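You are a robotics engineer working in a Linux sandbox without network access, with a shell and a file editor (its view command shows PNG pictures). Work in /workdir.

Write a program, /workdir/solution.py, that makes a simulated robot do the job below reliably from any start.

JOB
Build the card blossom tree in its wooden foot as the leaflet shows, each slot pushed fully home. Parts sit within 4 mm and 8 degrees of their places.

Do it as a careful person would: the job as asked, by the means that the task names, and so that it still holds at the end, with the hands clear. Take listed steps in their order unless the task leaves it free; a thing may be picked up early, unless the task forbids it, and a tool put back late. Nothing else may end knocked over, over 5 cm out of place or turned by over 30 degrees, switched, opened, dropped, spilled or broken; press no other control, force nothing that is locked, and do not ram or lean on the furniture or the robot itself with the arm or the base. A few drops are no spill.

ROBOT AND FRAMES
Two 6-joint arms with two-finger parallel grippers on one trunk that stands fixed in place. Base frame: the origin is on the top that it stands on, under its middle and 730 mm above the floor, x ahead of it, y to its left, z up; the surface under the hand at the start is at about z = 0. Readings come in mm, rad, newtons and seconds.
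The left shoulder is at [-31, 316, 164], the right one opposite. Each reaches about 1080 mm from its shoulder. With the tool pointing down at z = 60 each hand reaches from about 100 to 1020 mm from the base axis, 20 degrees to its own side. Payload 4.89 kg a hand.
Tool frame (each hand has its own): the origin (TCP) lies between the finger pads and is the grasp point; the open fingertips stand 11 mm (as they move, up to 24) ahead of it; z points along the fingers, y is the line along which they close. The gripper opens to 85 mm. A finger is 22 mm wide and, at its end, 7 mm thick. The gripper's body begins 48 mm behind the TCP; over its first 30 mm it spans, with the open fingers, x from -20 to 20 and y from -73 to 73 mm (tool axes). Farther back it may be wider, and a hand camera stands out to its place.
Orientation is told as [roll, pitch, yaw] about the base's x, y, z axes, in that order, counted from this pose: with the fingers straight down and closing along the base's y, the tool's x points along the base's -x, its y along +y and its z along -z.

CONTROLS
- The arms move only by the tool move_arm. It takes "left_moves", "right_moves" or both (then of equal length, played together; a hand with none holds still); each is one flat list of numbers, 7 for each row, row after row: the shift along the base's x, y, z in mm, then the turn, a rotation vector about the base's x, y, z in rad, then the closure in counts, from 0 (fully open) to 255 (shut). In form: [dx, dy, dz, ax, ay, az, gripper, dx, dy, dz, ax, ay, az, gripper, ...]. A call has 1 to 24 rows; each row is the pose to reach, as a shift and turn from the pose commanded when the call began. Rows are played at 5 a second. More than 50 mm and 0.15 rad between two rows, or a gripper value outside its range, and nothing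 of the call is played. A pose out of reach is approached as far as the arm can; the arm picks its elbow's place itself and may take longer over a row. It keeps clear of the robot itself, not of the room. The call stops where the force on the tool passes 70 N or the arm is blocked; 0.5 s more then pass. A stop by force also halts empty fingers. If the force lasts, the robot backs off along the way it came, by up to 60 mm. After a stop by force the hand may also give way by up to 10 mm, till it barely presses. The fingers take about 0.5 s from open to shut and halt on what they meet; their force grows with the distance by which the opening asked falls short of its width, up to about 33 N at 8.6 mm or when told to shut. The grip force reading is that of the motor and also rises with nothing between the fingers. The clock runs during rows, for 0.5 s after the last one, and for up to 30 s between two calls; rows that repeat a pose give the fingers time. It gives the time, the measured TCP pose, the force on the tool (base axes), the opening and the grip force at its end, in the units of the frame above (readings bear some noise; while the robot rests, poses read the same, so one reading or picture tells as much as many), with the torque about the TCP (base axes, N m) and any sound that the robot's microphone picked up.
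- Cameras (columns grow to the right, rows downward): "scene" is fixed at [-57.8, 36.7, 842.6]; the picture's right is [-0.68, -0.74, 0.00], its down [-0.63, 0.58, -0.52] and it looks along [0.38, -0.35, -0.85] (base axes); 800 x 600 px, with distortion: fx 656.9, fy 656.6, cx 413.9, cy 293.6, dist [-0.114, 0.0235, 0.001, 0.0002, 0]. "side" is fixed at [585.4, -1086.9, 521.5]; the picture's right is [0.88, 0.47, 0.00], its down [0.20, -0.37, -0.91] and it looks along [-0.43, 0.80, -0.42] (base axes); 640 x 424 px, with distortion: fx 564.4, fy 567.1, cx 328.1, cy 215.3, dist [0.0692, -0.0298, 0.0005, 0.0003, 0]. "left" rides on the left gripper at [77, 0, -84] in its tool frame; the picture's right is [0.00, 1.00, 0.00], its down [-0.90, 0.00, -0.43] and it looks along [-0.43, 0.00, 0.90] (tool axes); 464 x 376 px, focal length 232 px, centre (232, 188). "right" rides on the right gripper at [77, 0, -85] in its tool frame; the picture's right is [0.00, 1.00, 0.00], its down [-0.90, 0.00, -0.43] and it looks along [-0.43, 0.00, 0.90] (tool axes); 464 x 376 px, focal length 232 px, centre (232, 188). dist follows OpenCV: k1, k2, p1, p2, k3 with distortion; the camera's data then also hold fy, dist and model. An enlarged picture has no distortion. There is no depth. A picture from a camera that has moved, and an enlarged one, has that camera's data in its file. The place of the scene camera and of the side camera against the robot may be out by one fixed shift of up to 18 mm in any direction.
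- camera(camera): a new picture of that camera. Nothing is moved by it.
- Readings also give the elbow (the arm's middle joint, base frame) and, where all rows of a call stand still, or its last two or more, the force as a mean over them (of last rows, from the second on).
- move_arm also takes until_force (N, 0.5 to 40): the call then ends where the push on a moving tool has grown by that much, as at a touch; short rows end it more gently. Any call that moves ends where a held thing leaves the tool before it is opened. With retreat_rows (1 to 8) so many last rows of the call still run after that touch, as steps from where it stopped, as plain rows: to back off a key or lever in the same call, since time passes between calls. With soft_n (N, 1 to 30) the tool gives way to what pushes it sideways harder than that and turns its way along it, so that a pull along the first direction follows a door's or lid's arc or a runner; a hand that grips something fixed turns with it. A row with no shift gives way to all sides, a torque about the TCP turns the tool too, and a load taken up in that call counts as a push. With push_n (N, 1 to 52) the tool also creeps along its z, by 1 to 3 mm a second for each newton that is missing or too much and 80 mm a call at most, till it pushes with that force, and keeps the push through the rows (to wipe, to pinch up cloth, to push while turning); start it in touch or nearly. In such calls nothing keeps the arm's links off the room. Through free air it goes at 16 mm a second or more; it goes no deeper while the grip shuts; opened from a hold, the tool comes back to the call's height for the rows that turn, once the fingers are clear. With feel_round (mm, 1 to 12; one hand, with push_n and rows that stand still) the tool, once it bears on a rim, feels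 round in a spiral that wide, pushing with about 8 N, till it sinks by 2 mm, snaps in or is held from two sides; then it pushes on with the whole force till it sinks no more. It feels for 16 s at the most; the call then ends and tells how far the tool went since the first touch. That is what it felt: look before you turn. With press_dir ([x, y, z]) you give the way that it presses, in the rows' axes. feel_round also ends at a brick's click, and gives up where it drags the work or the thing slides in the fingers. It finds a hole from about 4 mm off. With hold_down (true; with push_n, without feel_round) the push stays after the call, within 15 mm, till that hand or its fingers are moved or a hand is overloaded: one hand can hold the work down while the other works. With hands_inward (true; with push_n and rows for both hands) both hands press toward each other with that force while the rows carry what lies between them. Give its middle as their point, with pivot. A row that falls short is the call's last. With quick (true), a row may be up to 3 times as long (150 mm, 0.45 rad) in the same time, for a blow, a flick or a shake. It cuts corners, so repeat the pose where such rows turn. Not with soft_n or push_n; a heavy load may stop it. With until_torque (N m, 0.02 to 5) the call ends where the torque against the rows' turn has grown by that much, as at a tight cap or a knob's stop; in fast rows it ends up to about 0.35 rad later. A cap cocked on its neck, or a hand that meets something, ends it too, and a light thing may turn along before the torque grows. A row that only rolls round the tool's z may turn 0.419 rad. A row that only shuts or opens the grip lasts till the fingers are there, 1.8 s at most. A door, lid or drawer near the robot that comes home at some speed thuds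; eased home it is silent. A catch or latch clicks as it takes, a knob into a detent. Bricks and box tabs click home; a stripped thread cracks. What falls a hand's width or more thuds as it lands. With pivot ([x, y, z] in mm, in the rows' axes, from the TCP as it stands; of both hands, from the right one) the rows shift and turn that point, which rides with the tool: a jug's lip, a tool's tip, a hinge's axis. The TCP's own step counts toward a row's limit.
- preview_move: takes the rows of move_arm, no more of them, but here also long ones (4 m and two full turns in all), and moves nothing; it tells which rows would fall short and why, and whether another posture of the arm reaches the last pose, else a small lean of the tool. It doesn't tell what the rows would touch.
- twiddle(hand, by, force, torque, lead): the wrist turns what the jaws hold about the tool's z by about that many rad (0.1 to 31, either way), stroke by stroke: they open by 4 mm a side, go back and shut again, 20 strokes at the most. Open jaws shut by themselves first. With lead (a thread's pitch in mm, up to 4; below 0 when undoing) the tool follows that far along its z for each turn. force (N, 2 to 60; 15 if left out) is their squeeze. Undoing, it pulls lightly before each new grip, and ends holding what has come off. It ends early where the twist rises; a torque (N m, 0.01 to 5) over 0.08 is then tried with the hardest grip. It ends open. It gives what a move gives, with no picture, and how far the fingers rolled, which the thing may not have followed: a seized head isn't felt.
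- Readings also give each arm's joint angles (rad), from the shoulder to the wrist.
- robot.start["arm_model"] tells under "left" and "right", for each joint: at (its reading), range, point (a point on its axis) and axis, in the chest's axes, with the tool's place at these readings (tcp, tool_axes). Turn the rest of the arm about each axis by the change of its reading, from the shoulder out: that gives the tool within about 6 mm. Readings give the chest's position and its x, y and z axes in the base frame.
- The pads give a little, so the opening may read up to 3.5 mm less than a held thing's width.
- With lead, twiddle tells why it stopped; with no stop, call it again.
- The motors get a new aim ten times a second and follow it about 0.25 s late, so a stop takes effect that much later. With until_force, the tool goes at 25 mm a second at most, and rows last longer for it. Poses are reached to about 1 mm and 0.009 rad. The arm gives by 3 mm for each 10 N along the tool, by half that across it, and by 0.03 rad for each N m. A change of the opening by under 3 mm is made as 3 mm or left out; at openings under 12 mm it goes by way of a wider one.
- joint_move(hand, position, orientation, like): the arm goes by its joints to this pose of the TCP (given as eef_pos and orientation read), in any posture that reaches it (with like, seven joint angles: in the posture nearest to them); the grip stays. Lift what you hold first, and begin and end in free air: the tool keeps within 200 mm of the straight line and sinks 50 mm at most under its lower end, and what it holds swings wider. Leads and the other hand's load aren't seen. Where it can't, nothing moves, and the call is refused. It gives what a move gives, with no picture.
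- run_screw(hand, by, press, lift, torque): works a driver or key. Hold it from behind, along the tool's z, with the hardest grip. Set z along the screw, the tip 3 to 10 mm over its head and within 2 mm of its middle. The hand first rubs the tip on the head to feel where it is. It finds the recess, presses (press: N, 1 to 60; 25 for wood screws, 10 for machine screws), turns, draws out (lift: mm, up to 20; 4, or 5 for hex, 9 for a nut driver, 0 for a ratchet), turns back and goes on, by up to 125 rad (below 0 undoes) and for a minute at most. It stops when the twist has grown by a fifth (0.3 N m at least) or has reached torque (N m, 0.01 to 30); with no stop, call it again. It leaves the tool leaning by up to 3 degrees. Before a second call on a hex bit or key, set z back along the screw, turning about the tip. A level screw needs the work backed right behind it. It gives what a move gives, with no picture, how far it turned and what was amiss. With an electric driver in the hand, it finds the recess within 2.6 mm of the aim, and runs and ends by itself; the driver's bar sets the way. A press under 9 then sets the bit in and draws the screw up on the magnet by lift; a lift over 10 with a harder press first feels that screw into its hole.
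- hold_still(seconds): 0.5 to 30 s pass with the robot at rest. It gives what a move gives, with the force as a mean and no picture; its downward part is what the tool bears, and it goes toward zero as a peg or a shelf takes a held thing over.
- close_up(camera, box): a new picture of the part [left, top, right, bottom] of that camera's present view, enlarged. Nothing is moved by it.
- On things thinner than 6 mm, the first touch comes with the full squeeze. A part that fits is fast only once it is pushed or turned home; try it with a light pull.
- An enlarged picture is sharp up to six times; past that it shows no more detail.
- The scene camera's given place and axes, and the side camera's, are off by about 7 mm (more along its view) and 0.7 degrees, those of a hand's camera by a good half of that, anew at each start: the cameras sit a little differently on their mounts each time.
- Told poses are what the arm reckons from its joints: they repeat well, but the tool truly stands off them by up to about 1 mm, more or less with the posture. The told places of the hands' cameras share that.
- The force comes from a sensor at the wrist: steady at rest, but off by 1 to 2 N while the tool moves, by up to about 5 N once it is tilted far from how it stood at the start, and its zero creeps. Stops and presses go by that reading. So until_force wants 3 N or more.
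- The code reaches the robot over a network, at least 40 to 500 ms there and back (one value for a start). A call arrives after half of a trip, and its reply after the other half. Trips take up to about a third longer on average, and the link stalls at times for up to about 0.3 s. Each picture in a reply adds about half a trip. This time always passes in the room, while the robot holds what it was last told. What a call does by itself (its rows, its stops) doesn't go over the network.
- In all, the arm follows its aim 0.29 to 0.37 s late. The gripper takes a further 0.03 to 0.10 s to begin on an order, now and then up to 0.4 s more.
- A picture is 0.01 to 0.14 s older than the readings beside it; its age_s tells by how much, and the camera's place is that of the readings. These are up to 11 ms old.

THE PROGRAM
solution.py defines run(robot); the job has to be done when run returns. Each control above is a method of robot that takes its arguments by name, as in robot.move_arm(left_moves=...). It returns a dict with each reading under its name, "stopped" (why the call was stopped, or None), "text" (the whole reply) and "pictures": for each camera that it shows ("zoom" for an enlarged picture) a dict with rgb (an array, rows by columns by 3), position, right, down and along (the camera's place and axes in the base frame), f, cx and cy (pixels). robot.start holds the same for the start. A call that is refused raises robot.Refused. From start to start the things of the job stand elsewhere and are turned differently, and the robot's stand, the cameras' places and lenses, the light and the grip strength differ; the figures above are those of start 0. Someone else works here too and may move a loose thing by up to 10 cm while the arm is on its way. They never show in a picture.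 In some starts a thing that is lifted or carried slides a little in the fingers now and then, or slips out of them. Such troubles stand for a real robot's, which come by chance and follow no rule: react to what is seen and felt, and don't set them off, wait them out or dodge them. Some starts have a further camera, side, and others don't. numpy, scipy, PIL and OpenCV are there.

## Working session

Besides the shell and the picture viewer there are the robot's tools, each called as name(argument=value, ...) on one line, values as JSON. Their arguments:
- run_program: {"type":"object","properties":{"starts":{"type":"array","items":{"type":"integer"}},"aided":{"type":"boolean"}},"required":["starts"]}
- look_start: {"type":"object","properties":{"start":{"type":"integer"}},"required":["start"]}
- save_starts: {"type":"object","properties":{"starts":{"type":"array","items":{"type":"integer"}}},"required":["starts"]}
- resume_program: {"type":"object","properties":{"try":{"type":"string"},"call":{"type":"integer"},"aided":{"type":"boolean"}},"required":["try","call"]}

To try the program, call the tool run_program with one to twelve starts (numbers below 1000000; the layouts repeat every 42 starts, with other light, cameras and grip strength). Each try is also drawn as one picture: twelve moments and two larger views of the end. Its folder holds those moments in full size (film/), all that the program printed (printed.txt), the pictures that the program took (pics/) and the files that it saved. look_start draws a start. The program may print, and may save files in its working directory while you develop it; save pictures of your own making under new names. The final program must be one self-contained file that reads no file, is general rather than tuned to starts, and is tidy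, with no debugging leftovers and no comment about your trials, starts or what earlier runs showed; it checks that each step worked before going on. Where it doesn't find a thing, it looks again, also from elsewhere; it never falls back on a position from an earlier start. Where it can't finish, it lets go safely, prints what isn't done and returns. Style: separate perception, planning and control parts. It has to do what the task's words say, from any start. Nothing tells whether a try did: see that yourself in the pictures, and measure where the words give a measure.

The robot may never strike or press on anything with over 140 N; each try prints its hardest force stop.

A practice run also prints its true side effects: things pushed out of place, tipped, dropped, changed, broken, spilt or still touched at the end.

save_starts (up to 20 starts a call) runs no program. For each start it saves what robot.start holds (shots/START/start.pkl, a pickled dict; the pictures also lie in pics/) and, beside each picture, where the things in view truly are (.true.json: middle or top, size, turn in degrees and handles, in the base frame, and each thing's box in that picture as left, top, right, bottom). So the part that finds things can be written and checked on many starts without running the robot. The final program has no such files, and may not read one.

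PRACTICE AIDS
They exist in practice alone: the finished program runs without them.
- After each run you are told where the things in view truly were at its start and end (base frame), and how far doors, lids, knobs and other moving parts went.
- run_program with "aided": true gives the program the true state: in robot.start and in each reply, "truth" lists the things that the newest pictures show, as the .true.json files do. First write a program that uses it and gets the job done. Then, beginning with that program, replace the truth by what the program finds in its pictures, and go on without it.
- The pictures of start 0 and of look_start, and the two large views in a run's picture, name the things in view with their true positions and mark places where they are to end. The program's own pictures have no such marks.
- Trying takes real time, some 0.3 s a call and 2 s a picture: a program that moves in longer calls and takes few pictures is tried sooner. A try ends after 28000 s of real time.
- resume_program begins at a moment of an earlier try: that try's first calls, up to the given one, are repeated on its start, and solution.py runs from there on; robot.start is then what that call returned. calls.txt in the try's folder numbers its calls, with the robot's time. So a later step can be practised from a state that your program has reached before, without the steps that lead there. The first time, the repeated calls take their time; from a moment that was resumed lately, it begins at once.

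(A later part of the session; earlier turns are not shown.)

```bash
cd /workdir; cat dev/src/70_control.py dev/src/40_scene.py
```

```text
# ======================================================================================
# Control: arms and grippers
# ======================================================================================

FULL_OPENING = 85.0
LEAST_HELD_WIDTH = 1.0
SLOW_ZONE = 28.0
OVERTRAVEL = 4.0


class Slipped(Trouble):
    """The part is no longer between the fingers."""


class Blocked(Trouble):
    """An arm cannot do its work in the posture that it is in."""


class Bumped(Blocked):
    """An arm met something where the way should have been free."""


class Arms:
    """Moves the arms and grippers, and keeps the latest readings."""

    def __init__(self, robot):
        self.robot = robot
        self.reading = robot.start
        self.closure = dict.fromkeys(HANDS, 0)
        self.holding = dict.fromkeys(HANDS, False)
        self.idle_force = dict.fromkeys(HANDS, 0.0)

    def tool(self, hand):
        turn = Rotation.from_euler("xyz", self.reading[f"{hand}_orientation"]).as_rotvec()
        return pose(self.reading[f"{hand}_eef_pos"], turn) @ TOOL_DOWN

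    def joints(self, hand):
        return inverse_kinematics(hand, self.tool(hand))[0][0]

    def width(self, hand):
        return self.reading[f"{hand}_width"]

    def height(self, hand):
        return self.reading[f"{hand}_eef_pos"][2]

    def tare(self, hand):
        self.idle_force[hand] = self.reading[f"{hand}_contact_force"][2]

    def load(self, hand):
        """The weight that a hand has taken up since it was tared."""
        return self.idle_force[hand] - self.reading[f"{hand}_contact_force"][2]

    def leaning(self):
        return "leant on" in self.reading["text"]

    def check_grips(self):
        for hand in HANDS:
            if self.holding[hand] and self.width(hand) < LEAST_HELD_WIDTH:
                self.holding[hand] = False
                raise Slipped(f"the part slipped out of the {hand} hand")

    def pause(self):
        """Lets the arms come to rest."""
        self.reading = self.robot.hold_still(seconds=0.5)
        self.check_grips()

    def send(self, control, hand, rows, **options):
        moves = np.c_[rows, np.full(len(rows), self.closure[hand])].ravel().tolist()
        try:
            return control(**{f"{hand}_moves": moves}, **options)
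        except self.robot.Refused as refusal:
            raise Trouble(f"a move was refused: {refusal}") from refusal

    def rows_through(self, hand, tools):
        origin = self.tool(hand)
        return [np.r_[tool[:3, 3] - origin[:3, 3], turn_between(origin, tool)] for tool in tools]

    def out_of_reach(self, hand, tools):
        """Those of these poses that the robot says its arm would fall short of."""
        text = self.send(self.robot.preview_move, hand, self.rows_through(hand, tools))["text"]
        listed = re.search(r"fall short: row (\d+(, \d+)*)", text)
        return [tools[int(row) - 1] for row in listed.group(1).split(",")] if listed else []

    def play(self, hand, rows, until_force=None, **options):
        """Plays rows of a shift and a turn in one call. Tells whether it ended early at a touch."""
        aim = self.tool(hand)[:3, 3] + rows[-1][:3]
        guard = {"until_force": until_force} if until_force else {}
        was_leaning = self.leaning()
        self.reading = self.send(self.robot.move_arm, hand, rows, **guard, **options)
        self.check_grips()
        stopped = self.reading["stopped"]
        if stopped and guard and "as much as was asked" in stopped:
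            return True
        if stopped:
            raise Bumped(f"the {hand} arm was stopped: {stopped}")
        if self.leaning() and not was_leaning:
            raise Bumped(f"the {hand} arm touched something")
        if np.linalg.norm(self.tool(hand)[:3, 3] - aim) > 20:
            raise Blocked(f"the {hand} arm fell short of its aim")
        return False

    def follow(self, hand, tools, until_force=None):
        """Moves the tool through these poses in one call."""
        return self.play(hand, self.rows_through(hand, tools), until_force)

    def slide(self, hand, target, stride, until_force=None):
        """Moves the tool to a pose in a straight line."""
        origin = self.tool(hand)
        distance, angle = gap(origin, target)
        count = int(max(distance, 200 * angle) / stride) + 1
        tools = [blend(origin, target, (row + 1) / count) for row in range(count)]
        return any(self.follow(hand, tools[first:first + ROWS_PER_CALL], until_force)
                   for first in range(0, count, ROWS_PER_CALL))

    def shift(self, hand, way, stride, until_force=None, **options):
        """Shifts the tool and leaves its aim alone in all other respects, so that an exact alignment is kept."""
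        count = int(np.linalg.norm(way) / stride) + 1
        calls = np.array_split(np.tile(np.r_[way, 0, 0, 0] / count, (count, 1)), (count - 1) // ROWS_PER_CALL + 1)
        return any(self.play(hand, np.cumsum(steps, axis=0), until_force, **options) for steps in calls)

    def go_to_height(self, hand, height, stride, until_force=None):
        return self.shift(hand, (height - self.height(hand)) * UP, stride, until_force)

    def push_down(self, hand, home, force):
        """Lowers the tool a little past a height, or until it is stopped twice at the same place."""
        if not self.go_to_height(hand, home + SLOW_ZONE, 3.0, force):
            self.go_to_height(hand, home - OVERTRAVEL, 1.45, force)
        stop = np.inf
        while home + 1.5 < self.height(hand) < stop - 1.5:
            stop = self.height(hand)
            self.shift(hand, 3 * UP, 3.0)
            self.go_to_height(hand, home - OVERTRAVEL, 1.45, force)

    def align(self, hand, target, point):
        """Brings the tool to a pose close by, and a point of its frame as exactly over its place as the motors allow."""
        self.slide(hand, target, 5.0)
        for _ in range(4):
            self.pause()
            error = (apply(target, point) - apply(self.tool(hand), point)) * (1, 1, 0)
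            if np.linalg.norm(error) < 0.6:
                break
            self.shift(hand, error, 5.0)
        distance, angle = gap(self.tool(hand), target)
        if distance > 4 or angle > 0.025:
            raise Blocked(f"the {hand} arm cannot line its hand up")

    def open(self, hand, opening):
        self.holding[hand] = False
        closure = round(255 * (1 - opening / FULL_OPENING))
        if closure != self.closure[hand]:
            self.closure[hand] = closure
            self.play(hand, np.zeros((2, 6)))

    def release(self, hand):
        """Opens the fingers a little wider than what they may hold."""
        self.open(hand, PINCH_OPENING if self.width(hand) > DISC_RADIUS else WORK_OPENING)

    def grip(self, hand, width=CARD_THICKNESS):
        """Shuts the fingers. Tells whether they hold something of this width."""
        self.open(hand, 0.0)
        self.pause()
        self.holding[hand] = max(width - 4, LEAST_HELD_WIDTH) < self.width(hand) < width + 1.5
        return self.holding[hand]


# ======================================================================================
# What the program knows about the table, and how much room that leaves
# ======================================================================================

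WALL_X = 700.0
CLUTTER_HEIGHT = 146.0
UNSEEN_HEIGHT = 270.0
FAR = 60.0
OWN_ARM_MARGIN, OWN_PEDESTAL_MARGIN = 29.0, 16.0
BLOCKS = ("foot", "stand", "rack5", "rack4")
ROOTS = BLOCKS + ("leaflet",)


@dataclass(frozen=True)
class Thing:
    """A thing on the table, in a hand, or on another thing.

    seat is its due pose in the frame of what it rests on; on the table, that is its home.
    """
    kind: str
    pose: np.ndarray
    on: str = None
    colour: str = None
    seat: np.ndarray = None

    @property
    def shape(self):
        return SHAPES[self.kind]

    @property
    def fallen(self):
        return self.kind == "disc" and self.on is None

    @property
    def tilt(self):
        """The angle between the face of a card or disc and the table."""
        return np.arccos(min(abs(self.pose[2, 1]), 1))

    @property
    def lying(self):
        return self.fallen and self.tilt < 0.15


@dataclass(frozen=True)
class ArmState:
    """Joints and opening of an arm; what it holds, and that part's pose in the tool frame.

    barred lists joint angles at which the arm was stopped; plans keep away from them.
    """
    joints: np.ndarray
    opening: float = 85.0
    part: str = None
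    hold: np.ndarray = None
    barred: tuple = ()


def moved_things(things, name, new_pose):
    """The things with one of them at a new pose; all that rests on it goes along."""
    change = new_pose @ inverse(things[name].pose)
    things = {**things, name: replace(things[name], pose=new_pose)}
    for other in [other for other, thing in things.items() if thing.on == name]:
        things = moved_things(things, other, change @ things[other].pose)
    return things


def sphere_gaps(a, b):
    """For each sphere of a (n, m, 4), the gap to the nearest sphere of b ((n,) k, 4)."""
    centres = np.swapaxes(b[..., :3], -1, -2)
    squares = (a[..., :3] ** 2).sum(-1)[..., None] + (centres ** 2).sum(-2)[..., None, :] - 2 * a[..., :3] @ centres
    return (np.sqrt(np.maximum(squares, 0)) - b[..., None, :, 3]).min(-1) - a[..., 3]


def placed_spheres(tools, spheres):
    centres = spheres[:, :3] @ np.swapaxes(tools[:, :3, :3], 1, 2) + tools[:, None, :3, 3]
    return np.concatenate([centres, np.broadcast_to(spheres[:, 3:], centres.shape[:2] + (1,))], axis=-1)


@dataclass(frozen=True, eq=False)
class Scene:
    """Things by name, the state of both arms, and whether all things on the table have been found.

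    least_room is the gap that plans leave to an arm's links, its gripper and its load.
    Changes give a new scene, so plans can look ahead.
    """
    things: dict
    arms: dict
    known: bool = True
    least_room: tuple = (8.0, 2.0, 2.0)

    def with_thing(self, name, thing):
        return replace(self, things={**self.things, name: thing})

    def with_arm(self, hand, **changes):
        return replace(self, arms={**self.arms, hand: replace(self.arms[hand], **changes)})

    def barring(self, hand, *joints):
        return self.with_arm(hand, barred=self.arms[hand].barred + joints)

    def moved(self, name, new_pose):
        return replace(self, things=moved_things(self.things, name, new_pose))

    def found_at(self, name, place):
        """The scene with a thing found at a new place on the table; its home goes along."""
        thing = self.things[name]
        return self.with_thing(name, replace(thing, seat=place @ inverse(thing.pose) @ thing.seat)).moved(name, place)

    def without(self, name):
        return replace(self, things={key: thing for key, thing in self.things.items() if key != name})

    def taken(self, hand, name, hold):
        scene = self.with_thing(name, replace(self.things[name], on=hand))
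        return scene.with_arm(hand, part=name, hold=hold, opening=CARD_THICKNESS)

    def seated(self, name, on, seat):
        """The scene with a part in a seat, which is a pose in the frame of what it rests on; None is the table."""
        thing = self.things[name]
        scene = self.with_thing(name, replace(thing, pose=self.things[on].pose @ seat if on else seat, on=on, seat=seat))
        return scene.with_arm(thing.on, part=None, hold=None) if thing.on in HANDS else scene

    def root(self, name):
        """The thing on the table that carries this one."""
        on = self.things[name].on
        return self.root(on) if on in self.things else name

    def group(self, name):
        """A thing on the table and all that it carries."""
        return [other for other in self.things if self.root(other) == name]

    def tool(self, hand):
        return forward_kinematics(hand, self.arms[hand].joints)[0]

    def pose_of(self, name):
        thing = self.things[name]
        return self.tool(thing.on) @ self.arms[thing.on].hold if thing.on in HANDS else thing.pose

    def loosened(self, name):
        """The pose of a part with most of its lean taken out, at which it comes out of its slot without jamming."""
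        thing = self.things[name]
        return blend(self.things[thing.on].pose @ thing.seat, thing.pose, 0.35) if thing.on else thing.pose

    def floor(self, places):
        """The height of the table, or of a block's top, beneath each of these places."""
        heights = np.zeros(np.shape(places)[:-1])
        for thing in map(self.things.get, BLOCKS):
            local = (np.asarray(places)[..., :2] - thing.pose[:2, 3]) @ thing.pose[:2, :2]
            heights += 2 * thing.shape.half[2] * (np.abs(local) < thing.shape.half[:2]).all(-1)
        return heights

    def laid_flat(self, place, yaw=0.0):
        """The pose of a disc that lies at a place."""
        return level_pose(*place[:2], yaw, self.floor(place)) @ resting(0)

    def posed_things(self):
        """The things, with those in a hand at the poses that the hands give them."""
        return {name: replace(thing, pose=self.pose_of(name)) for name, thing in self.things.items()}

    def arm_spheres(self, hand, shell_only=False):
        """Spheres around an arm and its gripper as they stand, and around its pedestal."""
        arm = self.arms[hand]
        links = link_spheres(hand, arm.joints)[0]
        return np.concatenate([links if shell_only else padded(links), pedestal_spheres(hand),
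                               placed_spheres(self.tool(hand)[None], hand_spheres(arm.opening))[0]])

    def room_gaps(self, spheres):
        """Gaps to the table, the wall, and the space beside the racks where other things stand."""
        x, y, z, radius = np.moveaxis(spheres, -1, 0)
        gaps = np.minimum(z, WALL_X - x)
        if not self.known:
            near_base = np.hypot(x - ARM_BASE[0], np.abs(y) + ARM_BASE[1]) < 270
            gaps = np.minimum(gaps, z - np.where(near_base, 0, UNSEEN_HEIGHT))
        last_rack = max(apply(self.things[rack].pose, SHAPES[rack].footprint)[:, 1].max() for rack in RACKS)
        beside = np.maximum(last_rack + 15 - y, 300 - x)
        gaps = np.minimum(gaps, np.maximum(beside, z - CLUTTER_HEIGHT))
        behind = np.maximum(np.maximum(470 + 0.6 * z - x, z - 270), -y)
        return np.minimum(gaps, behind) - radius

    def thing_gaps(self, spheres, skip=()):
        gaps = np.full(spheres.shape[:-1], FAR)
        for name, thing in self.things.items():
            if name in skip:
                continue
            frame, shape = self.pose_of(name), thing.shape
            offsets = spheres[..., :3] - apply(frame, shape.centre)
            near = (offsets ** 2).sum(-1) < (shape.radius + spheres[..., 3] + FAR) ** 2
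            if near.any():
                local = offsets[near] @ frame[:3, :3] + shape.centre
                gaps[near] = np.minimum(gaps[near], shape.distance(local) - spheres[near][:, 3])
        return gaps

    def clearances(self, hand, joints, touching=(), alone=False):
        """Smallest gaps of an arm's links, its gripper and its load, for each row of joints.

        The load may touch the things named in touching. With alone, the other arm is
        taken to be out of the way.
        """
        arm, other = self.arms[hand], self.arms[OTHER[hand]]
        joints = np.atleast_2d(joints)
        tools = forward_kinematics(hand, joints)
        shell = link_spheres(hand, joints)
        links = padded(shell)
        gripper = placed_spheres(tools, hand_spheres(arm.opening))
        skip = {arm.part, other.part} if alone else {arm.part}
        other_arm = pedestal_spheres(OTHER[hand]) if alone else self.arm_spheres(OTHER[hand])

        def outside(spheres, ignored):
            return self.thing_gaps(spheres, ignored), self.room_gaps(spheres), sphere_gaps(spheres, other_arm)

        def least(*gaps):
            return np.min([column.min(1) for column in gaps], axis=0)

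        link_gaps = least(*outside(links, skip), sphere_gaps(shell, MAST_SPHERES),
                          sphere_gaps(shell[:, LOWER_LINKS], TRUNK_SPHERES) + 6,
                          sphere_gaps(shell[:, NECK_LINKS], links[:, UPPER_LINKS]) + 8,
                          sphere_gaps(shell[:, NECK_LINKS], pedestal_spheres(hand)) + 8)
        gripper_gaps = least(*outside(gripper, skip), sphere_gaps(gripper, RESERVED_SPHERES),
                             sphere_gaps(gripper, shell[:, MAIN_LINKS]) - OWN_ARM_MARGIN,
                             sphere_gaps(gripper, pedestal_spheres(hand)) - OWN_PEDESTAL_MARGIN)
        if not arm.part:
            return link_gaps, gripper_gaps, np.full(len(joints), FAR)
        load = placed_spheres(tools @ arm.hold, self.things[arm.part].shape.spheres())
        return link_gaps, gripper_gaps, least(*outside(load, skip | set(touching)), sphere_gaps(load, links[:, :39]),
                                              sphere_gaps(load, np.r_[MAST_SPHERES, pedestal_spheres(hand)]))
```

```bash
cd /workdir; cat dev/src/60_paths.py; sed -n 1,102p dev/src/10_geometry.py
```

```text
# ======================================================================================
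# Planning: paths through free air
# ======================================================================================

TRAVEL_ROOM = 22.0
LOAD_ROOM = 40.0
ROUTE_ROOM = np.array([[TRAVEL_ROOM], [TRAVEL_ROOM], [LOAD_ROOM]])
BARRED_REACH = 70.0
ROWS_PER_CALL = 23
JOINT_LEVERS = np.array([600.0, 700.0, 600.0, 400.0, 300.0, 150.0])


def joint_distance(a, b):
    """Roughly how far the hand travels between two sets of joint angles."""
    return np.linalg.norm((a - b) * JOINT_LEVERS, axis=-1)


def joint_line(a, b, step):
    return np.linspace(a, b, int(joint_distance(a, b) / step) + 2)


def bar_gaps(arm, joints):
    """How far each row of joints lies from the nearest barred posture, up to BARRED_REACH."""
    return joint_distance(joints[:, None], np.reshape(arm.barred, (-1, 6))).min(1, initial=BARRED_REACH)


def held_parts(scene):
    return [arm.part for arm in scene.arms.values() if arm.part]


def shoulder_gaps(scene, hand, headings):
    """Gaps between the things on the table and the shoulder of an upright arm that swings round."""
    joints = np.c_[headings, np.tile(REST[1:], (len(headings), 1))]
    return scene.thing_gaps(padded(link_spheres(hand, joints))[:, UPPER_LINKS], held_parts(scene)).min(1)


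def find_route(scene, hand, goal):
    """Joint angles of the corners of a free path to the goal, or None."""
    arm = scene.arms[hand]
    ends = np.array([arm.joints, goal])
    end_tools = forward_kinematics(hand, ends)
    end_gaps = np.array(scene.clearances(hand, ends)) - 1
    if end_gaps[:, 1].min() < 0:
        return None
    end_gaps[0] = np.minimum(end_gaps[0], shoulder_gaps(scene, hand, np.linspace(*ends[:, 0], 60)).min() - 1)
    least_heading = JOINT_LOW[0] if scene.known else ends[:, 0].min() - 0.01
    leeway = 30 + 3 * joint_distance(arm.joints, np.clip(arm.joints, JOINT_LOW, JOINT_HIGH))

    def free(joints, room):
        """The room asked for grows from what there is at both ends; a load gets more, as it may have slid."""
        tcp = forward_kinematics(hand, joints)[:, None, :3, 3]
        growth = np.array([0, 0.06, 0.06])[:, None, None] * np.linalg.norm(tcp - end_tools[:, :3, 3], axis=-1)
        wanted = np.minimum((end_gaps[:, None, :] + growth).min(-1), room)
        roomy = (np.array(scene.clearances(hand, joints)) >= wanted).all(0)
        from_ends = joint_distance(joints[:, None], ends)
        roomy &= bar_gaps(arm, joints) + 1 >= (bar_gaps(arm, ends) + 0.3 * from_ends).min(1, initial=BARRED_REACH)
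        return roomy & (well_posed(joints) | (from_ends[:, 0] < leeway)) & (joints[:, 0] >= least_heading)

    raised = [shifted(tool, np.outer((50, 120, 220, 350), UP)) for tool in end_tools]
    raised, reached = inverse_kinematics(hand, np.concatenate(raised))
    drawn_in = [np.r_[end[0], REST[1:5], end[5]] for end in ends]
    helpers = np.concatenate([raised[reached], drawn_in])
    random = np.random.default_rng(0)
    nodes, verdicts = ends, {}
    for spread, share in ((0.15, 1.0), (0.3, 1.0), (0.5, 0.7), (0.7, 0.45)):
        nodes = np.concatenate([nodes, helpers[free(helpers, share * ROUTE_ROOM)]])
        route = shortest_route(nodes, verdicts, lambda a, b: free(joint_line(a, b, 14.0), share * ROUTE_ROOM).all())
        if route is not None:
            return route
        verdicts = {edge: True for edge, verdict in verdicts.items() if verdict}
        helpers = nodes[random.integers(len(nodes), size=30)] + random.normal(0, spread, (30, 6))
    return None


def shortest_route(nodes, verdicts, passable):
    """Shortest way from node 0 to node 1. Only edges of promising routes are checked."""
    lengths = joint_distance(nodes[:, None], nodes) + 100
    for _ in range(150):
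        for (a, b), verdict in verdicts.items():
            if not verdict:
                lengths[a, b] = lengths[b, a] = np.inf
        distances, previous = dijkstra(lengths, indices=1, return_predecessors=True)
        if np.isinf(distances[0]):
            return None
        route = [0]
        while route[-1] != 1:
            route.append(previous[route[-1]])
        for edge in zip(route, route[1:]):
            if edge not in verdicts:
                verdicts[edge] = passable(nodes[edge[0]], nodes[edge[1]])
            if not verdicts[edge]:
                break
        else:
            return nodes[route]
    return None


def route_legs(scene, hand, route):
    """A route as legs of tool poses at even times: slower where it is tight, and eased at both ends."""
    for a, b in zip(route, route[1:]):
        joints = joint_line(a, b, 10.0)
        tools = forward_kinematics(hand, joints)
        stride = np.clip(1.6 * np.min(scene.clearances(hand, joints)[1:], axis=0), 18, 46)[1:]
        shifts, turns = np.array([gap(*pair) for pair in zip(tools, tools[1:])]).T
        swings = np.abs(joints[1] - joints[0]).max()
        times = np.r_[0, np.cumsum(np.maximum(np.maximum(shifts / stride, turns / 0.125), swings / 0.15))]
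        legs = int(times[-1] / (ROWS_PER_CALL - 3)) + 1
        count = int(times[-1] / legs) + 3
        speeds = np.minimum(1, 0.36 * np.minimum(np.arange(count) + 1, count - np.arange(count)))
        for leg in range(legs):
            moments = (leg + np.cumsum(speeds) / speeds.sum()) * times[-1] / legs
            shares = np.interp(moments, times, np.linspace(0, 1, len(times)))
            yield forward_kinematics(hand, a + np.outer(shares, b - a))


@functools.lru_cache(maxsize=None)
def lowest_heading(scene, hand):
    """How far an arm can swing outward from rest before its shoulder meets something."""
    headings = np.linspace(REST[0], JOINT_LOW[0], 120)
    blocked = shoulder_gaps(scene, hand, headings) < scene.least_room[0]
    return headings[np.argmax(blocked)] if blocked.any() else JOINT_LOW[0]


def postures(scene, hand, tools):
    """Joint angles for these tool poses, and which of them the arm can get to."""
    joints, reached = inverse_kinematics(hand, tools)
    reached &= bar_gaps(scene.arms[hand], joints) >= BARRED_REACH
    return joints, reached & (joints[:, 0] > lowest_heading(scene, hand))


def roomy_poses(scene, hand, tools):
    """Those of these tool poses at which a hand can stand with room around it."""
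    joints, good = postures(scene, hand, tools)
    if good.any():
        links, *others = scene.clearances(hand, joints[good])
        good[good] = (links > scene.least_room[0] + 2) & (np.min(others, axis=0) > TRAVEL_ROOM)
    return np.reshape(tools, (-1, 4, 4))[good]


# ======================================================================================
# Planning: where to look from
# ======================================================================================

CLEAR_OF_FINGERS = 0.3
SURVEY_ROUNDS = [
    [((290, 60, 0), 520, -0.3, 0.1), ((320, -150, 0), 560, -0.5, 0.25), ((280, -480, 0), 630, -1.8, 0.58),
     ((260, -150, 0), 580, -2.7, 0.2)],
    [((250, 120, 0), 500, 1.6, 0.3), ((480, -220, 0), 560, -0.6, 0.45), ((250, -520, 0), 640, -1.5, 0.62),
     ((150, -150, 0), 520, 3.0, 0.4)]]


def viewing_tool(target, distance, azimuth, slope):
    """Tool pose whose camera sees the target, clear of the fingers, along an azimuth and a slope from straight down."""
    camera = level_pose(target[0], target[1], azimuth, target[2]) @ pose(turn=(0, -slope, 0))
    camera = camera @ np.array([[0, 1, 0, 0], [1, 0, 0, 0], [0, 0, -1, distance], [0, 0, 0, 1]])
    return camera @ pose(turn=(-CLEAR_OF_FINGERS, 0, 0)) @ inverse(CAMERA_MOUNT)


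def views_around(scene, hand, target, distances, slope):
    """Tool poses that see the target from up to six sides, at the first of the distances that leaves room."""
    views = []
    for side, azimuth in enumerate(np.radians(np.arange(-150, 151, 60))):
        choices = [viewing_tool(target, distance, azimuth + aside, slope)
                   for aside in (0, 0.35, -0.35) for distance in distances[side % len(distances)]]
        views += list(roomy_poses(scene, hand, choices)[:1])
    return sorted(views, key=lambda tool: inverse_kinematics(hand, tool)[0][0, 5])


def in_view(tools, points):
    """Whether points lie well within the picture of the hand's camera; one of the two may be many."""
    cameras = tools @ CAMERA_MOUNT
    local = ((points - cameras[..., :3, 3])[:, None, :] @ cameras[..., :3, :3])[:, 0]
    return (np.abs(local[:, :2]) * CAMERA_FOCAL < 0.42 * CAMERA_SIZE * local[:, 2:]).all(1)


def share_seen(scene, viewer, tool, points, target):
    """The share of these points that a hand's camera sees from a tool pose, past the robot and all things but one."""
    own_links = link_spheres(viewer, inverse_kinematics(viewer, tool)[0])[0, MAIN_LINKS]
    robot = np.r_[scene.arm_spheres(OTHER[viewer], shell_only=True), own_links, pedestal_spheres(viewer), MAST_SPHERES]
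    eye = (tool @ CAMERA_MOUNT)[:3, 3]
    hidden = ~in_view(tool, points) | spheres_hide(robot, eye, points)
    for name, thing in scene.things.items():
        if name != target and thing.on not in HANDS:
            hidden |= thing.shape.hides(apply(inverse(thing.pose), eye), apply(inverse(thing.pose), points), 1.0)
    return 1 - hidden.mean()


def views_of_fallen(scene, viewer, name):
    """Tool poses that see a fallen disc, the best first."""
    thing = scene.things[name]
    centre, outline = thing.pose[:3, 3], apply(thing.pose, thing.shape.spheres()[:, :3])

    def merit(tool):
        facing = unit((tool @ CAMERA_MOUNT)[:3, 3] - centre) @ thing.pose[:3, 1]
        return share_seen(scene, viewer, tool, outline, name) * min(abs(facing), 0.4)

    views = [view for slope in (0.5, 0.2) for view in views_around(scene, viewer, centre, [(240, 330, 420)], slope)]
    return sorted(views, key=merit, reverse=True)


def views_of_load(scene, viewer, root):
    """Tool poses that see the face of the part in the other hand and a thing beneath it, the best first."""
    part = scene.arms[OTHER[viewer]].part
    frame, shape, base = scene.pose_of(part), scene.things[part].shape, scene.things[root]
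    centre, outline = apply(frame, shape.centre), apply(frame, shape.spheres()[:, :3])
    corners = apply(base.pose, base.shape.footprint + (2 * base.shape.half[2] + 2) * UP)

    def merit(tool):
        way = (tool @ CAMERA_MOUNT)[:3, 3] - centre
        seen = share_seen(scene, viewer, tool, outline, part) * (0.6 + 0.4 * share_seen(scene, viewer, tool, corners, part))
        return abs(unit(way) @ frame[:3, 1]) * seen - np.linalg.norm(way) / 5000

    choices = [viewing_tool(0.6 * centre + 0.4 * base.pose[:3, 3], *view) for view in
               itertools.product((300, 400, 520), np.arange(18) * np.pi / 9, (0.6, 0.8, 1.0))]
    rated = sorted(((merit(tool), tool) for tool in roomy_poses(scene, viewer, choices)), key=lambda pair: -pair[0])
    return [tool for value, tool in rated if value > 0.15]


def showing_poses(scene, hand, root):
    """Roomy tool poses, high over a thing, at which the other hand can see the part that this one holds."""
    arm = scene.arms[hand]
    x, y = scene.things[root].pose[:2, 3]
    turns = yaw_of(scene.pose_of(arm.part)) + np.array([0, 1, -1, 2, -2]) * np.pi / 4
    places = itertools.product(turns, (300, 380), (0, 130, -130), (0, 100))
    tools = [level_pose(x + ahead, y + aside, yaw, z) @ inverse(arm.hold) for yaw, z, aside, ahead in places]
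    for tool in roomy_poses(scene, hand, tools)[::2]:
        if views_of_load(scene.with_arm(hand, joints=inverse_kinematics(hand, tool)[0][0]), OTHER[hand], root):
            yield tool
"""Builds the card blossom tree with two arms.

The parts are found with the hand cameras, every motion is checked against a model of
the robot and the table, and every step is verified before the next one begins.
Lengths are in mm and angles in rad; poses are 4 x 4 matrices in the base frame.
"""
import collections
import contextlib
import functools
import itertools
import re
from dataclasses import astuple, dataclass, replace

import cv2
import numpy as np
from scipy.sparse.csgraph import dijkstra
from scipy.spatial.transform import Rotation

HANDS = ("left", "right")
OTHER = {"left": "right", "right": "left"}
UP = np.array([0.0, 0.0, 1.0])


class Trouble(Exception):
    """A step did not work out as planned."""


# ======================================================================================
# Geometry
# ======================================================================================

def pose(position=(0, 0, 0), turn=(0, 0, 0)):
    """Pose from a position and a rotation vector."""
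    result = np.eye(4)
    result[:3, :3] = Rotation.from_rotvec(turn).as_matrix()
    result[:3, 3] = position
    return result


def level_pose(x, y, yaw, z=0.0):
    return pose((x, y, z), (0, 0, yaw))


def inverse(frame):
    result = np.eye(4)
    result[:3, :3] = frame[:3, :3].T
    result[:3, 3] = -frame[:3, :3].T @ frame[:3, 3]
    return result


def apply(frame, points):
    return np.asarray(points, float) @ frame[:3, :3].T + frame[:3, 3]


def shifted(frame, shifts):
    """A pose moved along the base's axes; several shifts give several poses."""
    result = np.tile(frame, np.shape(shifts)[:-1] + (1, 1))
    result[..., :3, 3] += shifts
    return result


def yaw_of(frame):
    return np.arctan2(frame[1, 0], frame[0, 0])


def turn_between(a, b):
    """Rotation vector about the base's axes that takes pose a to pose b."""
    return Rotation.from_matrix(b[:3, :3] @ a[:3, :3].T).as_rotvec()


def gap(a, b):
    """Distance and angle between two poses."""
    return np.linalg.norm(a[:3, 3] - b[:3, 3]), np.linalg.norm(turn_between(a, b))


def blend(a, b, share):
    result = pose(a[:3, 3] + share * (b[:3, 3] - a[:3, 3]), share * turn_between(a, b))
    result[:3, :3] = result[:3, :3] @ a[:3, :3]
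    return result


def wrap(angle, period=2 * np.pi):
    return (angle + period / 2) % period - period / 2


def unit(vectors):
    return vectors / np.maximum(np.linalg.norm(vectors, axis=-1, keepdims=True), 1e-9)


def sample_outline(corners, step, trim=0.0):
    """Points along a counter-clockwise polygon, and their outward normals."""
    points, normals = [], []
    for a, b in zip(corners, np.roll(corners, -1, axis=0)):
        length = np.linalg.norm(b - a)
        if length < 2 * trim + 0.5:
            continue
        along = (b - a) / length
        count = max(1, round((length - 2 * trim) / step))
        for offset in trim + (np.arange(count) + 0.5) / count * (length - 2 * trim):
            points.append(a + offset * along)
            normals.append((along[1], -along[0]))
    return np.array(points), np.array(normals)
```

```bash
cd /workdir; cat dev/src/55_sight.py; cat dev/t_lean.py; cat dev/x_drop3.py; cat dev/py
```

```text
# ======================================================================================
# Perception: finding the things
# ======================================================================================

TABLE_AREA = ((-20, -760), (520, 330))
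FALLING_AREA = ((-20, -760), (560, 330))
LEAFLET_AREA = ((420, -520, -0.45), (680, 100, 0.45))
NEARBY = np.array([130.0, 130.0, 0.8])
FROM_AFAR, FROM_NEAR = (6, 4, 2.5, 1.5, 0.8, 0.4), (2.5, 1.5, 0.8, 0.4)
GOOD_SCORE, SURE_SCORE, FOUND_SCORE, LEAST_SCORE = 0.6, 0.5, 0.42, 0.3
NOVELTY = 0.25
CANDIDATES = 12
PLACES_AROUND = [(0, 0), (5, 0), (-5, 0), (0, 5), (0, -5)]
UPPER_MIDDLE = np.array([77, 0, 387, 251])
IN_FINGERS = np.array([10.0, 0.3, 10.0, 0.003, 0.2, 0.003])
IN_SEAT = np.array([1.0, 1.0, 4.0, 0.04, 0.04, 0.02])
PLACE_TOLERANCE, TURN_TOLERANCE = 4.0, np.radians(8)


def unpacked_kit():
    """All things with the parts that they hold at first, far off the table until they are found."""
    away = pose((-5000, 0, 0))
    things = {root: Thing(root, away, seat=away) for root in ROOTS}
    for index, card in enumerate(CARDS):
        things[card] = Thing(card, away @ stand_seat(index), "stand", seat=stand_seat(index))
    for rack, count in RACKS.items():
        for index in range(count):
            seat = rack_seat(rack, index)
            things[f"disc {index + 1} of {rack}"] = Thing("disc", away @ seat, rack, seat=seat)
    return things


def vacant(things, root, places):
    """Those places at which no other thing stands."""
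    centres = np.c_[places[:, :2], np.full(len(places), 15.0)]
    gaps = [SHAPES[other].distance(apply(inverse(things[other].pose), centres)) for other in ROOTS if other != root]
    return places[np.min(gaps, axis=0) > 25]


def credibility(scene, fit, name):
    """The score of a fallen disc's fit, less what speaks against it: most lie flat, and all touch what is beneath them."""
    disc = fit.things[name]
    hovering = disc.pose[2, 3] - resting(disc.tilt)[2, 3] - scene.floor(disc.pose[:3, 3])
    return fit.score([name]) - 0.06 * (not disc.lying) - 0.02 * abs(hovering) - 0.04 * max(fit.strain() - 2.5, 0)


def resting_places(scene, name, area, floor, tilt):
    """The places (x, y, yaw) within an area at which a disc can rest at this tilt, on a top of this height."""
    places = grid_of_places(*np.c_[area, (0, 2 * np.pi if tilt else 0.1)])
    centres = np.c_[places[:, :2], np.tile((floor + resting(tilt)[2, 3], 0.0), (len(places), 1))]
    gaps = scene.thing_gaps(centres, [name, *BLOCKS] if floor else [name])
    steady = tilt == 0 or (gaps < DISC_RADIUS + 15 if tilt < np.pi / 2 else gaps > 4)
    return places[(gaps > 0) & (scene.room_gaps(centres) > 0) & (scene.floor(places) == floor) & steady]


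def tint(fit, name):
    """How red and how yellow a card or disc looks in the pictures of a fit."""
    thing, samples = fit.things[name], [np.zeros((1, 3))]
    for index, picture in enumerate(fit.pictures):
        camera = fit.camera(index)
        facing = unit(apply(inverse(thing.pose), camera[:3, 3]))[1]
        points = apply(thing.pose, thing.shape.face() + (0, np.sign(facing) * CARD_THICKNESS / 2, 0))
        points = points[picture.unhidden(camera, fit.things, name, points) & (abs(facing) > 0.2)]
        columns, rows = np.round(picture.project(camera, points, points)[0]).astype(int).T
        samples.append(picture.colours[rows, columns])
    return np.median(np.concatenate(samples), axis=0)[1:]


def coloured(fit):
    """The things of a fit, with the discs sorted into the colours that the tips take."""
    tints = {name: tint(fit, name) for name, thing in fit.things.items() if thing.kind == "disc"}
    yellow = max(tints, key=lambda name: tints[name][1] - 0.4 * tints[name][0])
    order = sorted(set(tints) - {yellow}, key=lambda name: -tints[name][0]) + [yellow]
    return {**fit.things, **{name: replace(fit.things[name], colour=tip.colour) for name, tip in zip(order, TIPS)}}


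class Sight:
    """Takes pictures with the hands' cameras, and tells from them where things are."""

    def __init__(self, robot):
        self.robot = robot
        self.mounts = {hand: np.eye(4) for hand in HANDS}
        self.calibrated = set()

    def picture(self, scene, hand, box=None):
        if box is None:
            return Picture(self.robot.camera(camera=hand)["pictures"][hand], hand, scene)
        return Picture(self.robot.close_up(camera=hand, box=box.tolist())["pictures"]["zoom"], hand, scene)

    def picture_of(self, scene, hand, names):
        """A picture that is enlarged to these things."""
        points = np.concatenate([apply(scene.pose_of(name), scene.things[name].shape.edges.points) for name in names])
        local = apply(inverse(scene.tool(hand) @ CAMERA_MOUNT), points)
        shares = local[:, :2] / np.maximum(local[:, 2:], 30) * CAMERA_FOCAL / CAMERA_SIZE + 0.5
        low, high = np.clip(shares.min(0) - 0.04, 0, 1), np.clip(shares.max(0) + 0.04, 0, 1)
        half = max((high - low).max() / 2, 0.1)
        middle = np.clip((low + high) / 2, half, 1 - half)
        box = np.r_[(middle - half) * CAMERA_SIZE, (middle + half) * CAMERA_SIZE]
        return self.picture(scene, hand, box if half < 0.47 else None)

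    def fit(self, things, names, pictures, spreads):
        hand = pictures[0].hand
        play = {name: play_of(things[name]) for name in names}
        mount_play = np.full(6, FIRM) if hand in self.calibrated else MOUNT_ERROR
        return Fit(things, play, pictures, self.mounts[hand], mount_play).run(spreads)

    def search(self, scene, root, pictures, low, high):
        """The best fit of a thing and its parts between two bounds (x, y, yaw)."""
        things, group = scene.posed_things(), scene.group(root)
        views = [(picture, picture.told @ self.mounts[picture.hand]) for picture in pictures]
        places = vacant(things, root, grid_of_places(low, high))
        places = likely_places(views, telling_edges(things, group), places, CANDIDATES)
        fits = [self.fit(moved_things(things, root, level_pose(*place)), group, pictures, FROM_AFAR[:-1])
                for place in places]
        return max(fits, key=lambda fit: fit.score(group))

    def find_anywhere(self, scene, root, pictures):
        """The scene with a thing found anywhere on the table, or None. At first it has to show all its parts."""
        period = np.pi / 2 if root == "foot" else np.pi
        first_yaw = yaw_of(scene.things[root].pose) - period / 2
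        bounds = LEAFLET_AREA if root == "leaflet" else np.c_[TABLE_AREA, (first_yaw, first_yaw + period)]
        fit, group = self.search(scene, root, pictures, *bounds), scene.group(root)
        if fit.score(group) < FOUND_SCORE or (not scene.known and min(fit.support.values()) < LEAST_SCORE):
            return None
        green_is_short = root == "stand" and not scene.known and tint(fit, "tall")[0] > tint(fit, "short")[0]
        return scene.found_at(root, fit.things[root].pose @ level_pose(0, 0, np.pi * green_is_short))

    def disc_fit(self, scene, name, frame, play, pictures, spreads):
        """A fit of a fallen disc, begun at a pose; play is for one that does not lie flat."""
        things = scene.seated(name, None, frame).posed_things()
        play = {name: ON_ITS_FACE if things[name].lying else play}
        return Fit(things, play, pictures, self.mounts[pictures[0].hand], slack_play=PARALLAX_ONLY).run(spreads)

    def disc_fits(self, scene, name, pictures, area, tilts):
        """Fits of a fallen disc on the table or a block within an area, begun at these tilts; the best first."""
        edges, fits = SHAPES["disc"].edges, []
        rim = np.random.default_rng(0).permutation(np.flatnonzero(edges.creases))
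        views = [(picture, picture.told @ self.mounts[picture.hand]) for picture in pictures]
        for floor, tilt in itertools.product({0.0} | {2 * SHAPES[block].half[2] for block in BLOCKS}, tilts):
            attitude, places = shifted(resting(tilt), floor * UP), resting_places(scene, name, area, floor, tilt)
            outline = apply(attitude, edges.points[rim]), edges.tangents[rim] @ attitude[:3, :3].T
            for place in likely_places(views, outline, places) if len(places) else ():
                fits.append(self.disc_fit(scene, name, level_pose(*place) @ attitude, ON_ITS_RIM, pictures, FROM_AFAR[1:-1]))
        return sorted(fits, key=lambda fit: -credibility(scene, fit, name))

    def fallen_discs(self, scene, name, pictures, earlier_pictures):
        """The poses at which these pictures show something new like a disc, the likeliest first."""
        for picture in pictures:
            picture.discount(picture.told @ self.mounts[picture.hand], scene.posed_things().values(), earlier_pictures)
        fits = self.disc_fits(scene, name, pictures, FALLING_AREA, np.radians((0, 30, 60, 90)))
        earlier_scores = [self.fit(fit.things, [name], earlier_pictures, FROM_NEAR[2:3]).score([name]) for fit in fits]
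        return [fit.things[name].pose for fit, earlier in zip(fits, earlier_scores)
                if fit.score([name]) > max(FOUND_SCORE, earlier + NOVELTY)]

    def fallen_pose(self, scene, name, pictures):
        """The exact pose of a fallen disc and its slot; None if it proves to be no disc."""
        spot = scene.things[name].pose[:2, 3]
        fits = self.disc_fits(scene, name, pictures, (spot - 24, spot + 25), np.linspace(0, np.pi / 2, 7))
        fits = [fit for fit in fits if np.linalg.norm(fit.things[name].pose[:2, 3] - spot) < 40][:1]
        if not fits or credibility(scene, fits[0], name) < SURE_SCORE:
            return None
        found = fits[0].things[name]
        frame = scene.laid_flat(found.pose[:3, 3]) if found.lying else found.pose
        frame = self.disc_fit(scene, name, frame, ASLANT, pictures, FROM_NEAR[1:]).things[name].pose
        fits = [self.disc_fit(scene, name, frame @ pose(turn=(0, spin, 0)), ASLANT, pictures, (0.8, 0.8, 0.4))
                for spin in np.arange(36) * np.pi / 18]
        return max(fits, key=lambda fit: fit.evidence(name)).things[name].pose

    def calibrate(self, scene, hand, pictures):
        """Finds how a camera sits on its hand, and with that the exact places and the colours of the things."""
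        fit = self.fit(scene.posed_things(), [name for name in scene.things if name != "leaflet"], pictures, FROM_AFAR)
        self.mounts[hand] = fit.mount
        self.calibrated.add(hand)
        plain = any(thing.kind == "disc" and thing.colour is None for thing in scene.things.values())
        return replace(scene, things=coloured(fit) if plain else fit.things)

    def glance(self, scene, hand):
        """The scene with those things found anew that a wide picture shows to have left their places."""
        pictures = [self.picture(scene, hand)]
        for root in ROOTS:
            group, frame = scene.group(root), scene.things[root].pose
            fit = self.fit(scene.posed_things(), group, pictures, FROM_NEAR[:-1])
            if fit.shown[root] > 60 and fit.score(group) < SURE_SCORE:
                middle = np.r_[frame[:2, 3], yaw_of(frame)]
                other = self.search(scene, root, pictures, middle - NEARBY, middle + NEARBY)
                if other.score(group) > max(fit.score(group) + 0.1, FOUND_SCORE):
                    scene = scene.found_at(root, other.things[root].pose)
        return scene

    def look(self, scene, hand, root):
        """A fit of a thing and its parts to an enlarged picture.

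        A poor fit is begun again from places around. A card that is seen edge-on also matches
        one thickness aside, so other leans are tried as well.
        """
        group = scene.group(root)
        pictures = [self.picture_of(scene, hand, group)]
        best = self.fit(scene.posed_things(), group, pictures, FROM_NEAR)
        for x, y in PLACES_AROUND if root in ROOTS and best.score(group) < GOOD_SCORE else ():
            things = moved_things(scene.posed_things(), root, shifted(scene.things[root].pose, (x, y, 0)))
            best = max(best, self.fit(things, group, pictures, FROM_AFAR[1:]), key=lambda fit: fit.score(group))
        for card, lean in itertools.product([card for card in CARDS if card in group], (0.02, -0.02)):
            leaning = moved_things(best.things, card, best.things[card].pose @ pose(turn=(lean, 0, 0)))
            best = max(best, self.fit(leaning, group, pictures, FROM_NEAR[1:]), key=lambda fit: fit.score(group))
        return best

    def held_pose(self, scene, viewer, part, root):
        """The pose of a part that may have slid in the other hand's fingers, measured against a thing; or None."""
        things, group = scene.posed_things(), scene.group(root)
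        pictures = [self.picture_of(scene, viewer, group + [part]), self.picture_of(scene, viewer, [part])]
        steady = {name: 0.3 * play_of(things[name]) if name != root else np.full(6, FIRM) for name in group}
        mount = Fit(things, steady, pictures[:1], self.mounts[viewer], 0.4 * MOUNT_ERROR).run(FROM_NEAR).mount
        edges = things[part].shape.edges
        plane = things[part].pose @ pose(things[part].shape.centre) @ FACE_UP
        into = inverse(plane) @ things[part].pose
        order = np.random.default_rng(0).permutation(np.flatnonzero(edges.creases))
        outline = apply(into, edges.points[order]), edges.tangents[order] @ into[:3, :3].T
        views = [(pictures[0], inverse(plane) @ pictures[0].told @ mount)]
        places = likely_places(views, outline, grid_of_places((-36, -36, -0.52), (37, 37, 0.53)))
        fits = []
        for x, y, turn in [(0, 0, 0)] + [(x, y, turn + more) for x, y, turn in places for more in (0, -0.25, 0.25)]:
            slid = {**things, part: replace(things[part], pose=plane @ level_pose(x, y, turn) @ into)}
            fits.append(Fit(slid, {part: IN_FINGERS}, pictures, mount).run(FROM_NEAR))
        best = max(fits, key=lambda fit: fit.score([part]))
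        return best.things[part].pose if best.score([part]) > LEAST_SCORE else None

    def badly_seated(self, scene, pictures):
        """The parts of the tree that these pictures show off their seats, or not at all."""
        parts = [name for name in scene.group("foot") if name != "foot"]
        play = {"foot": ON_TABLE, **dict.fromkeys(parts, IN_SEAT)}
        fit = Fit(scene.posed_things(), play, pictures, self.mounts[pictures[0].hand]).run(FROM_AFAR[1:])

        def sits_well(name):
            thing = fit.things[name]
            distance, angle = gap(thing.pose, fit.things[thing.on].pose @ thing.seat)
            return fit.support[name] > LEAST_SCORE and distance < PLACE_TOLERANCE and angle < TURN_TOLERANCE

        return [name for name in parts if not sits_well(name)]
from v2 import *
from multiprocessing import Pool
def tree(s):
    sc,_=true_scene(S,s); sc=sc.with_arm('left',joints=S.REST,opening=17.).with_arm('right',joints=S.REST,opening=17.)
    p=f'/tmp/tree_{s}.pkl'
    if os.path.exists(p): th=pickle.load(open(p,'rb')); return S.replace(sc,things={n:S.Thing(*t) for n,t in th.items()})
    steps=S.plan_job(sc) or S.plan_job(S.replace(sc,least_room=S.TIGHT_ROOM))
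    k=[i for i,x in enumerate(steps) if x.part=='tall' and isinstance(x,S.Place)][0]
    sc=S.after(sc,steps[:k+1]+[x for x in steps if isinstance(x,S.Drag)])
    pickle.dump({n:(t.kind,t.pose,t.on,t.colour,t.seat) for n,t in sc.things.items()},open(p,'wb')); return sc
def one(s):
    sc=S.replace(tree(s),least_room=S.TIGHT_ROOM); rng=np.random.default_rng(s); out=[]
    for rack in ('rack4','rack5'):
        i=rng.integers(1,3); name=f'{rack}.{i}'; side=rng.choice([-1,1])
        fr=sc.things[rack].pose@S.pose((rng.normal(0,1.5),S.rack_offsets(rack)[i]+side*18.3,24))@S.level_pose(0,0,np.pi*(side>0))@S.shifted(S.resting(np.radians(38)),-1.8*S.UP)
        x=sc.seated(name,None,fr)
        n=[len(S.rim_pinches(x,h,name)) for h in S.HANDS]; ok=S.retrievable(x,name)
        out.append((rack,n,ok))
    return s,out
if __name__=='__main__':
    with Pool(2) as p: R=p.map(one,LAYOUTS[::int(sys.argv[1])],1)
    for k in (0,1): print([(s,*o[k][1],int(o[k][2])) for s,o in R if not o[k][2]],sum(o[k][2] for s,o in R),len(R))


# ---------------- development: let discs fall on purpose ----------------
DROPS=[]; ARMED=[]; N_DROPS=3
_place=Job.place
def x_place(self,step):
    if step.part not in CARDS and step.part not in DROPS and len(DROPS)==1: DROPS.append(step.part); ARMED.append(step.hand)
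    _place(self,step)
    if len(DROPS)>=N_DROPS and all(p not in self.table.things or self.table.things[p].on in CARDS for p in DROPS): raise Stuck('enough')
Job.place=x_place
_rise=Job.rise
def x_rise(self,hand):
    part=self.table.arms[hand].part
    if 'lift' in callers() and part not in CARDS and part not in DROPS and len(DROPS) in (0,2):
        DROPS.append(part); rng=np.random.default_rng(int(abs(self.arms.tool(hand)[0,3]*10)))
        way=self.arms.tool(hand)[:3,1]*rng.choice([-1,1])*rng.uniform(2.5,5)+rng.uniform(0,70)*UP
        self.arms.shift(hand,way,10.)
        rows=np.outer(np.arange(1,6)*8.,[0,0,1,0,0,0]); print('  drop',part,self.scene.pose_of(part)[:3,3].round(),'call',self.arms.robot.n)
        self.arms.robot.move_arm(**{f'{hand}_moves':np.c_[rows,[200,200,200,255,255]].ravel().tolist()}); self.arms.robot.hold_still(seconds=1.); self.arms.pause()
    _rise(self,hand)
Job.rise=x_rise
_grip=Arms.grip
def x_grip(self,hand,width=CARD_THICKNESS):
    r=_grip(self,hand,width)
    if width>10: print('  pinch',round(self.width(hand),1))
    return r
Arms.grip=x_grip
_ly=Sight.fallen_pose
def x_ly(self,scene,name,pictures):
    r=_ly(self,scene,name,pictures)
    if r is None: NONE.append(1)
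    else: print('  fallen',len(NONE),scene.things[name].pose[:3,3].round(),r[:3,3].round(),round(np.degrees(np.arccos(min(1,abs(r[2,1])))))); NONE.clear()
    return r
NONE=[]
Sight.fallen_pose=x_ly
_sweep=Job.sweep
def x_sweep(self,step): print('  sweep',step.hand[0],step.way.round(),'lean',round(np.degrees(np.arccos(-step.tool[2,2]))),'call',self.arms.robot.n); _sweep(self,step)
Job.sweep=x_sweep
_topple=Job.topple
def x_topple(self,step): print('  topple',step.hand[0],step.way.round(),'call',self.arms.robot.n); _topple(self,step)
Job.topple=x_topple
MOST_MISSES=3
Job.shortcomings=lambda self:[f'{p} {self.table.things[p].on if p in self.table.things else None}' for p in DROPS]
_print=print
def print(*a,**k):
    if not any(w in str(a[0]) for w in ('slipped','at call')): _print(*a,**k)
_send=Arms.send
def x_send(self,control,hand,rows,**o):
    if ARMED and ARMED[0]==hand and 'follow' in callers() and 'travel' in callers() and len(rows)>=7:
        ARMED.clear(); k=np.random.default_rng(int(abs(self.height(hand)*10))).integers(1,len(rows)-4); c=np.full(len(rows),255); c[k:k+3]=190
        print('  drop at',(self.tool(hand)[:3,3]+rows[k+2][:3]).round(),'call',self.robot.n)
        control(**{f'{hand}_moves':np.c_[rows,c].ravel().tolist()}); return self.robot.hold_still(seconds=1.)
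    return _send(self,control,hand,rows,**o)
Arms.send=x_send
#!/bin/bash
# runs stdin python with v2 preloaded
cd /workdir/dev; export OMP_NUM_THREADS=1 OPENBLAS_NUM_THREADS=1
(echo "import sys; sys.path.insert(0,'/workdir/dev'); from v2 import *"; cat) > /tmp/_s$$.py; python /tmp/_s$$.py "$@"
```

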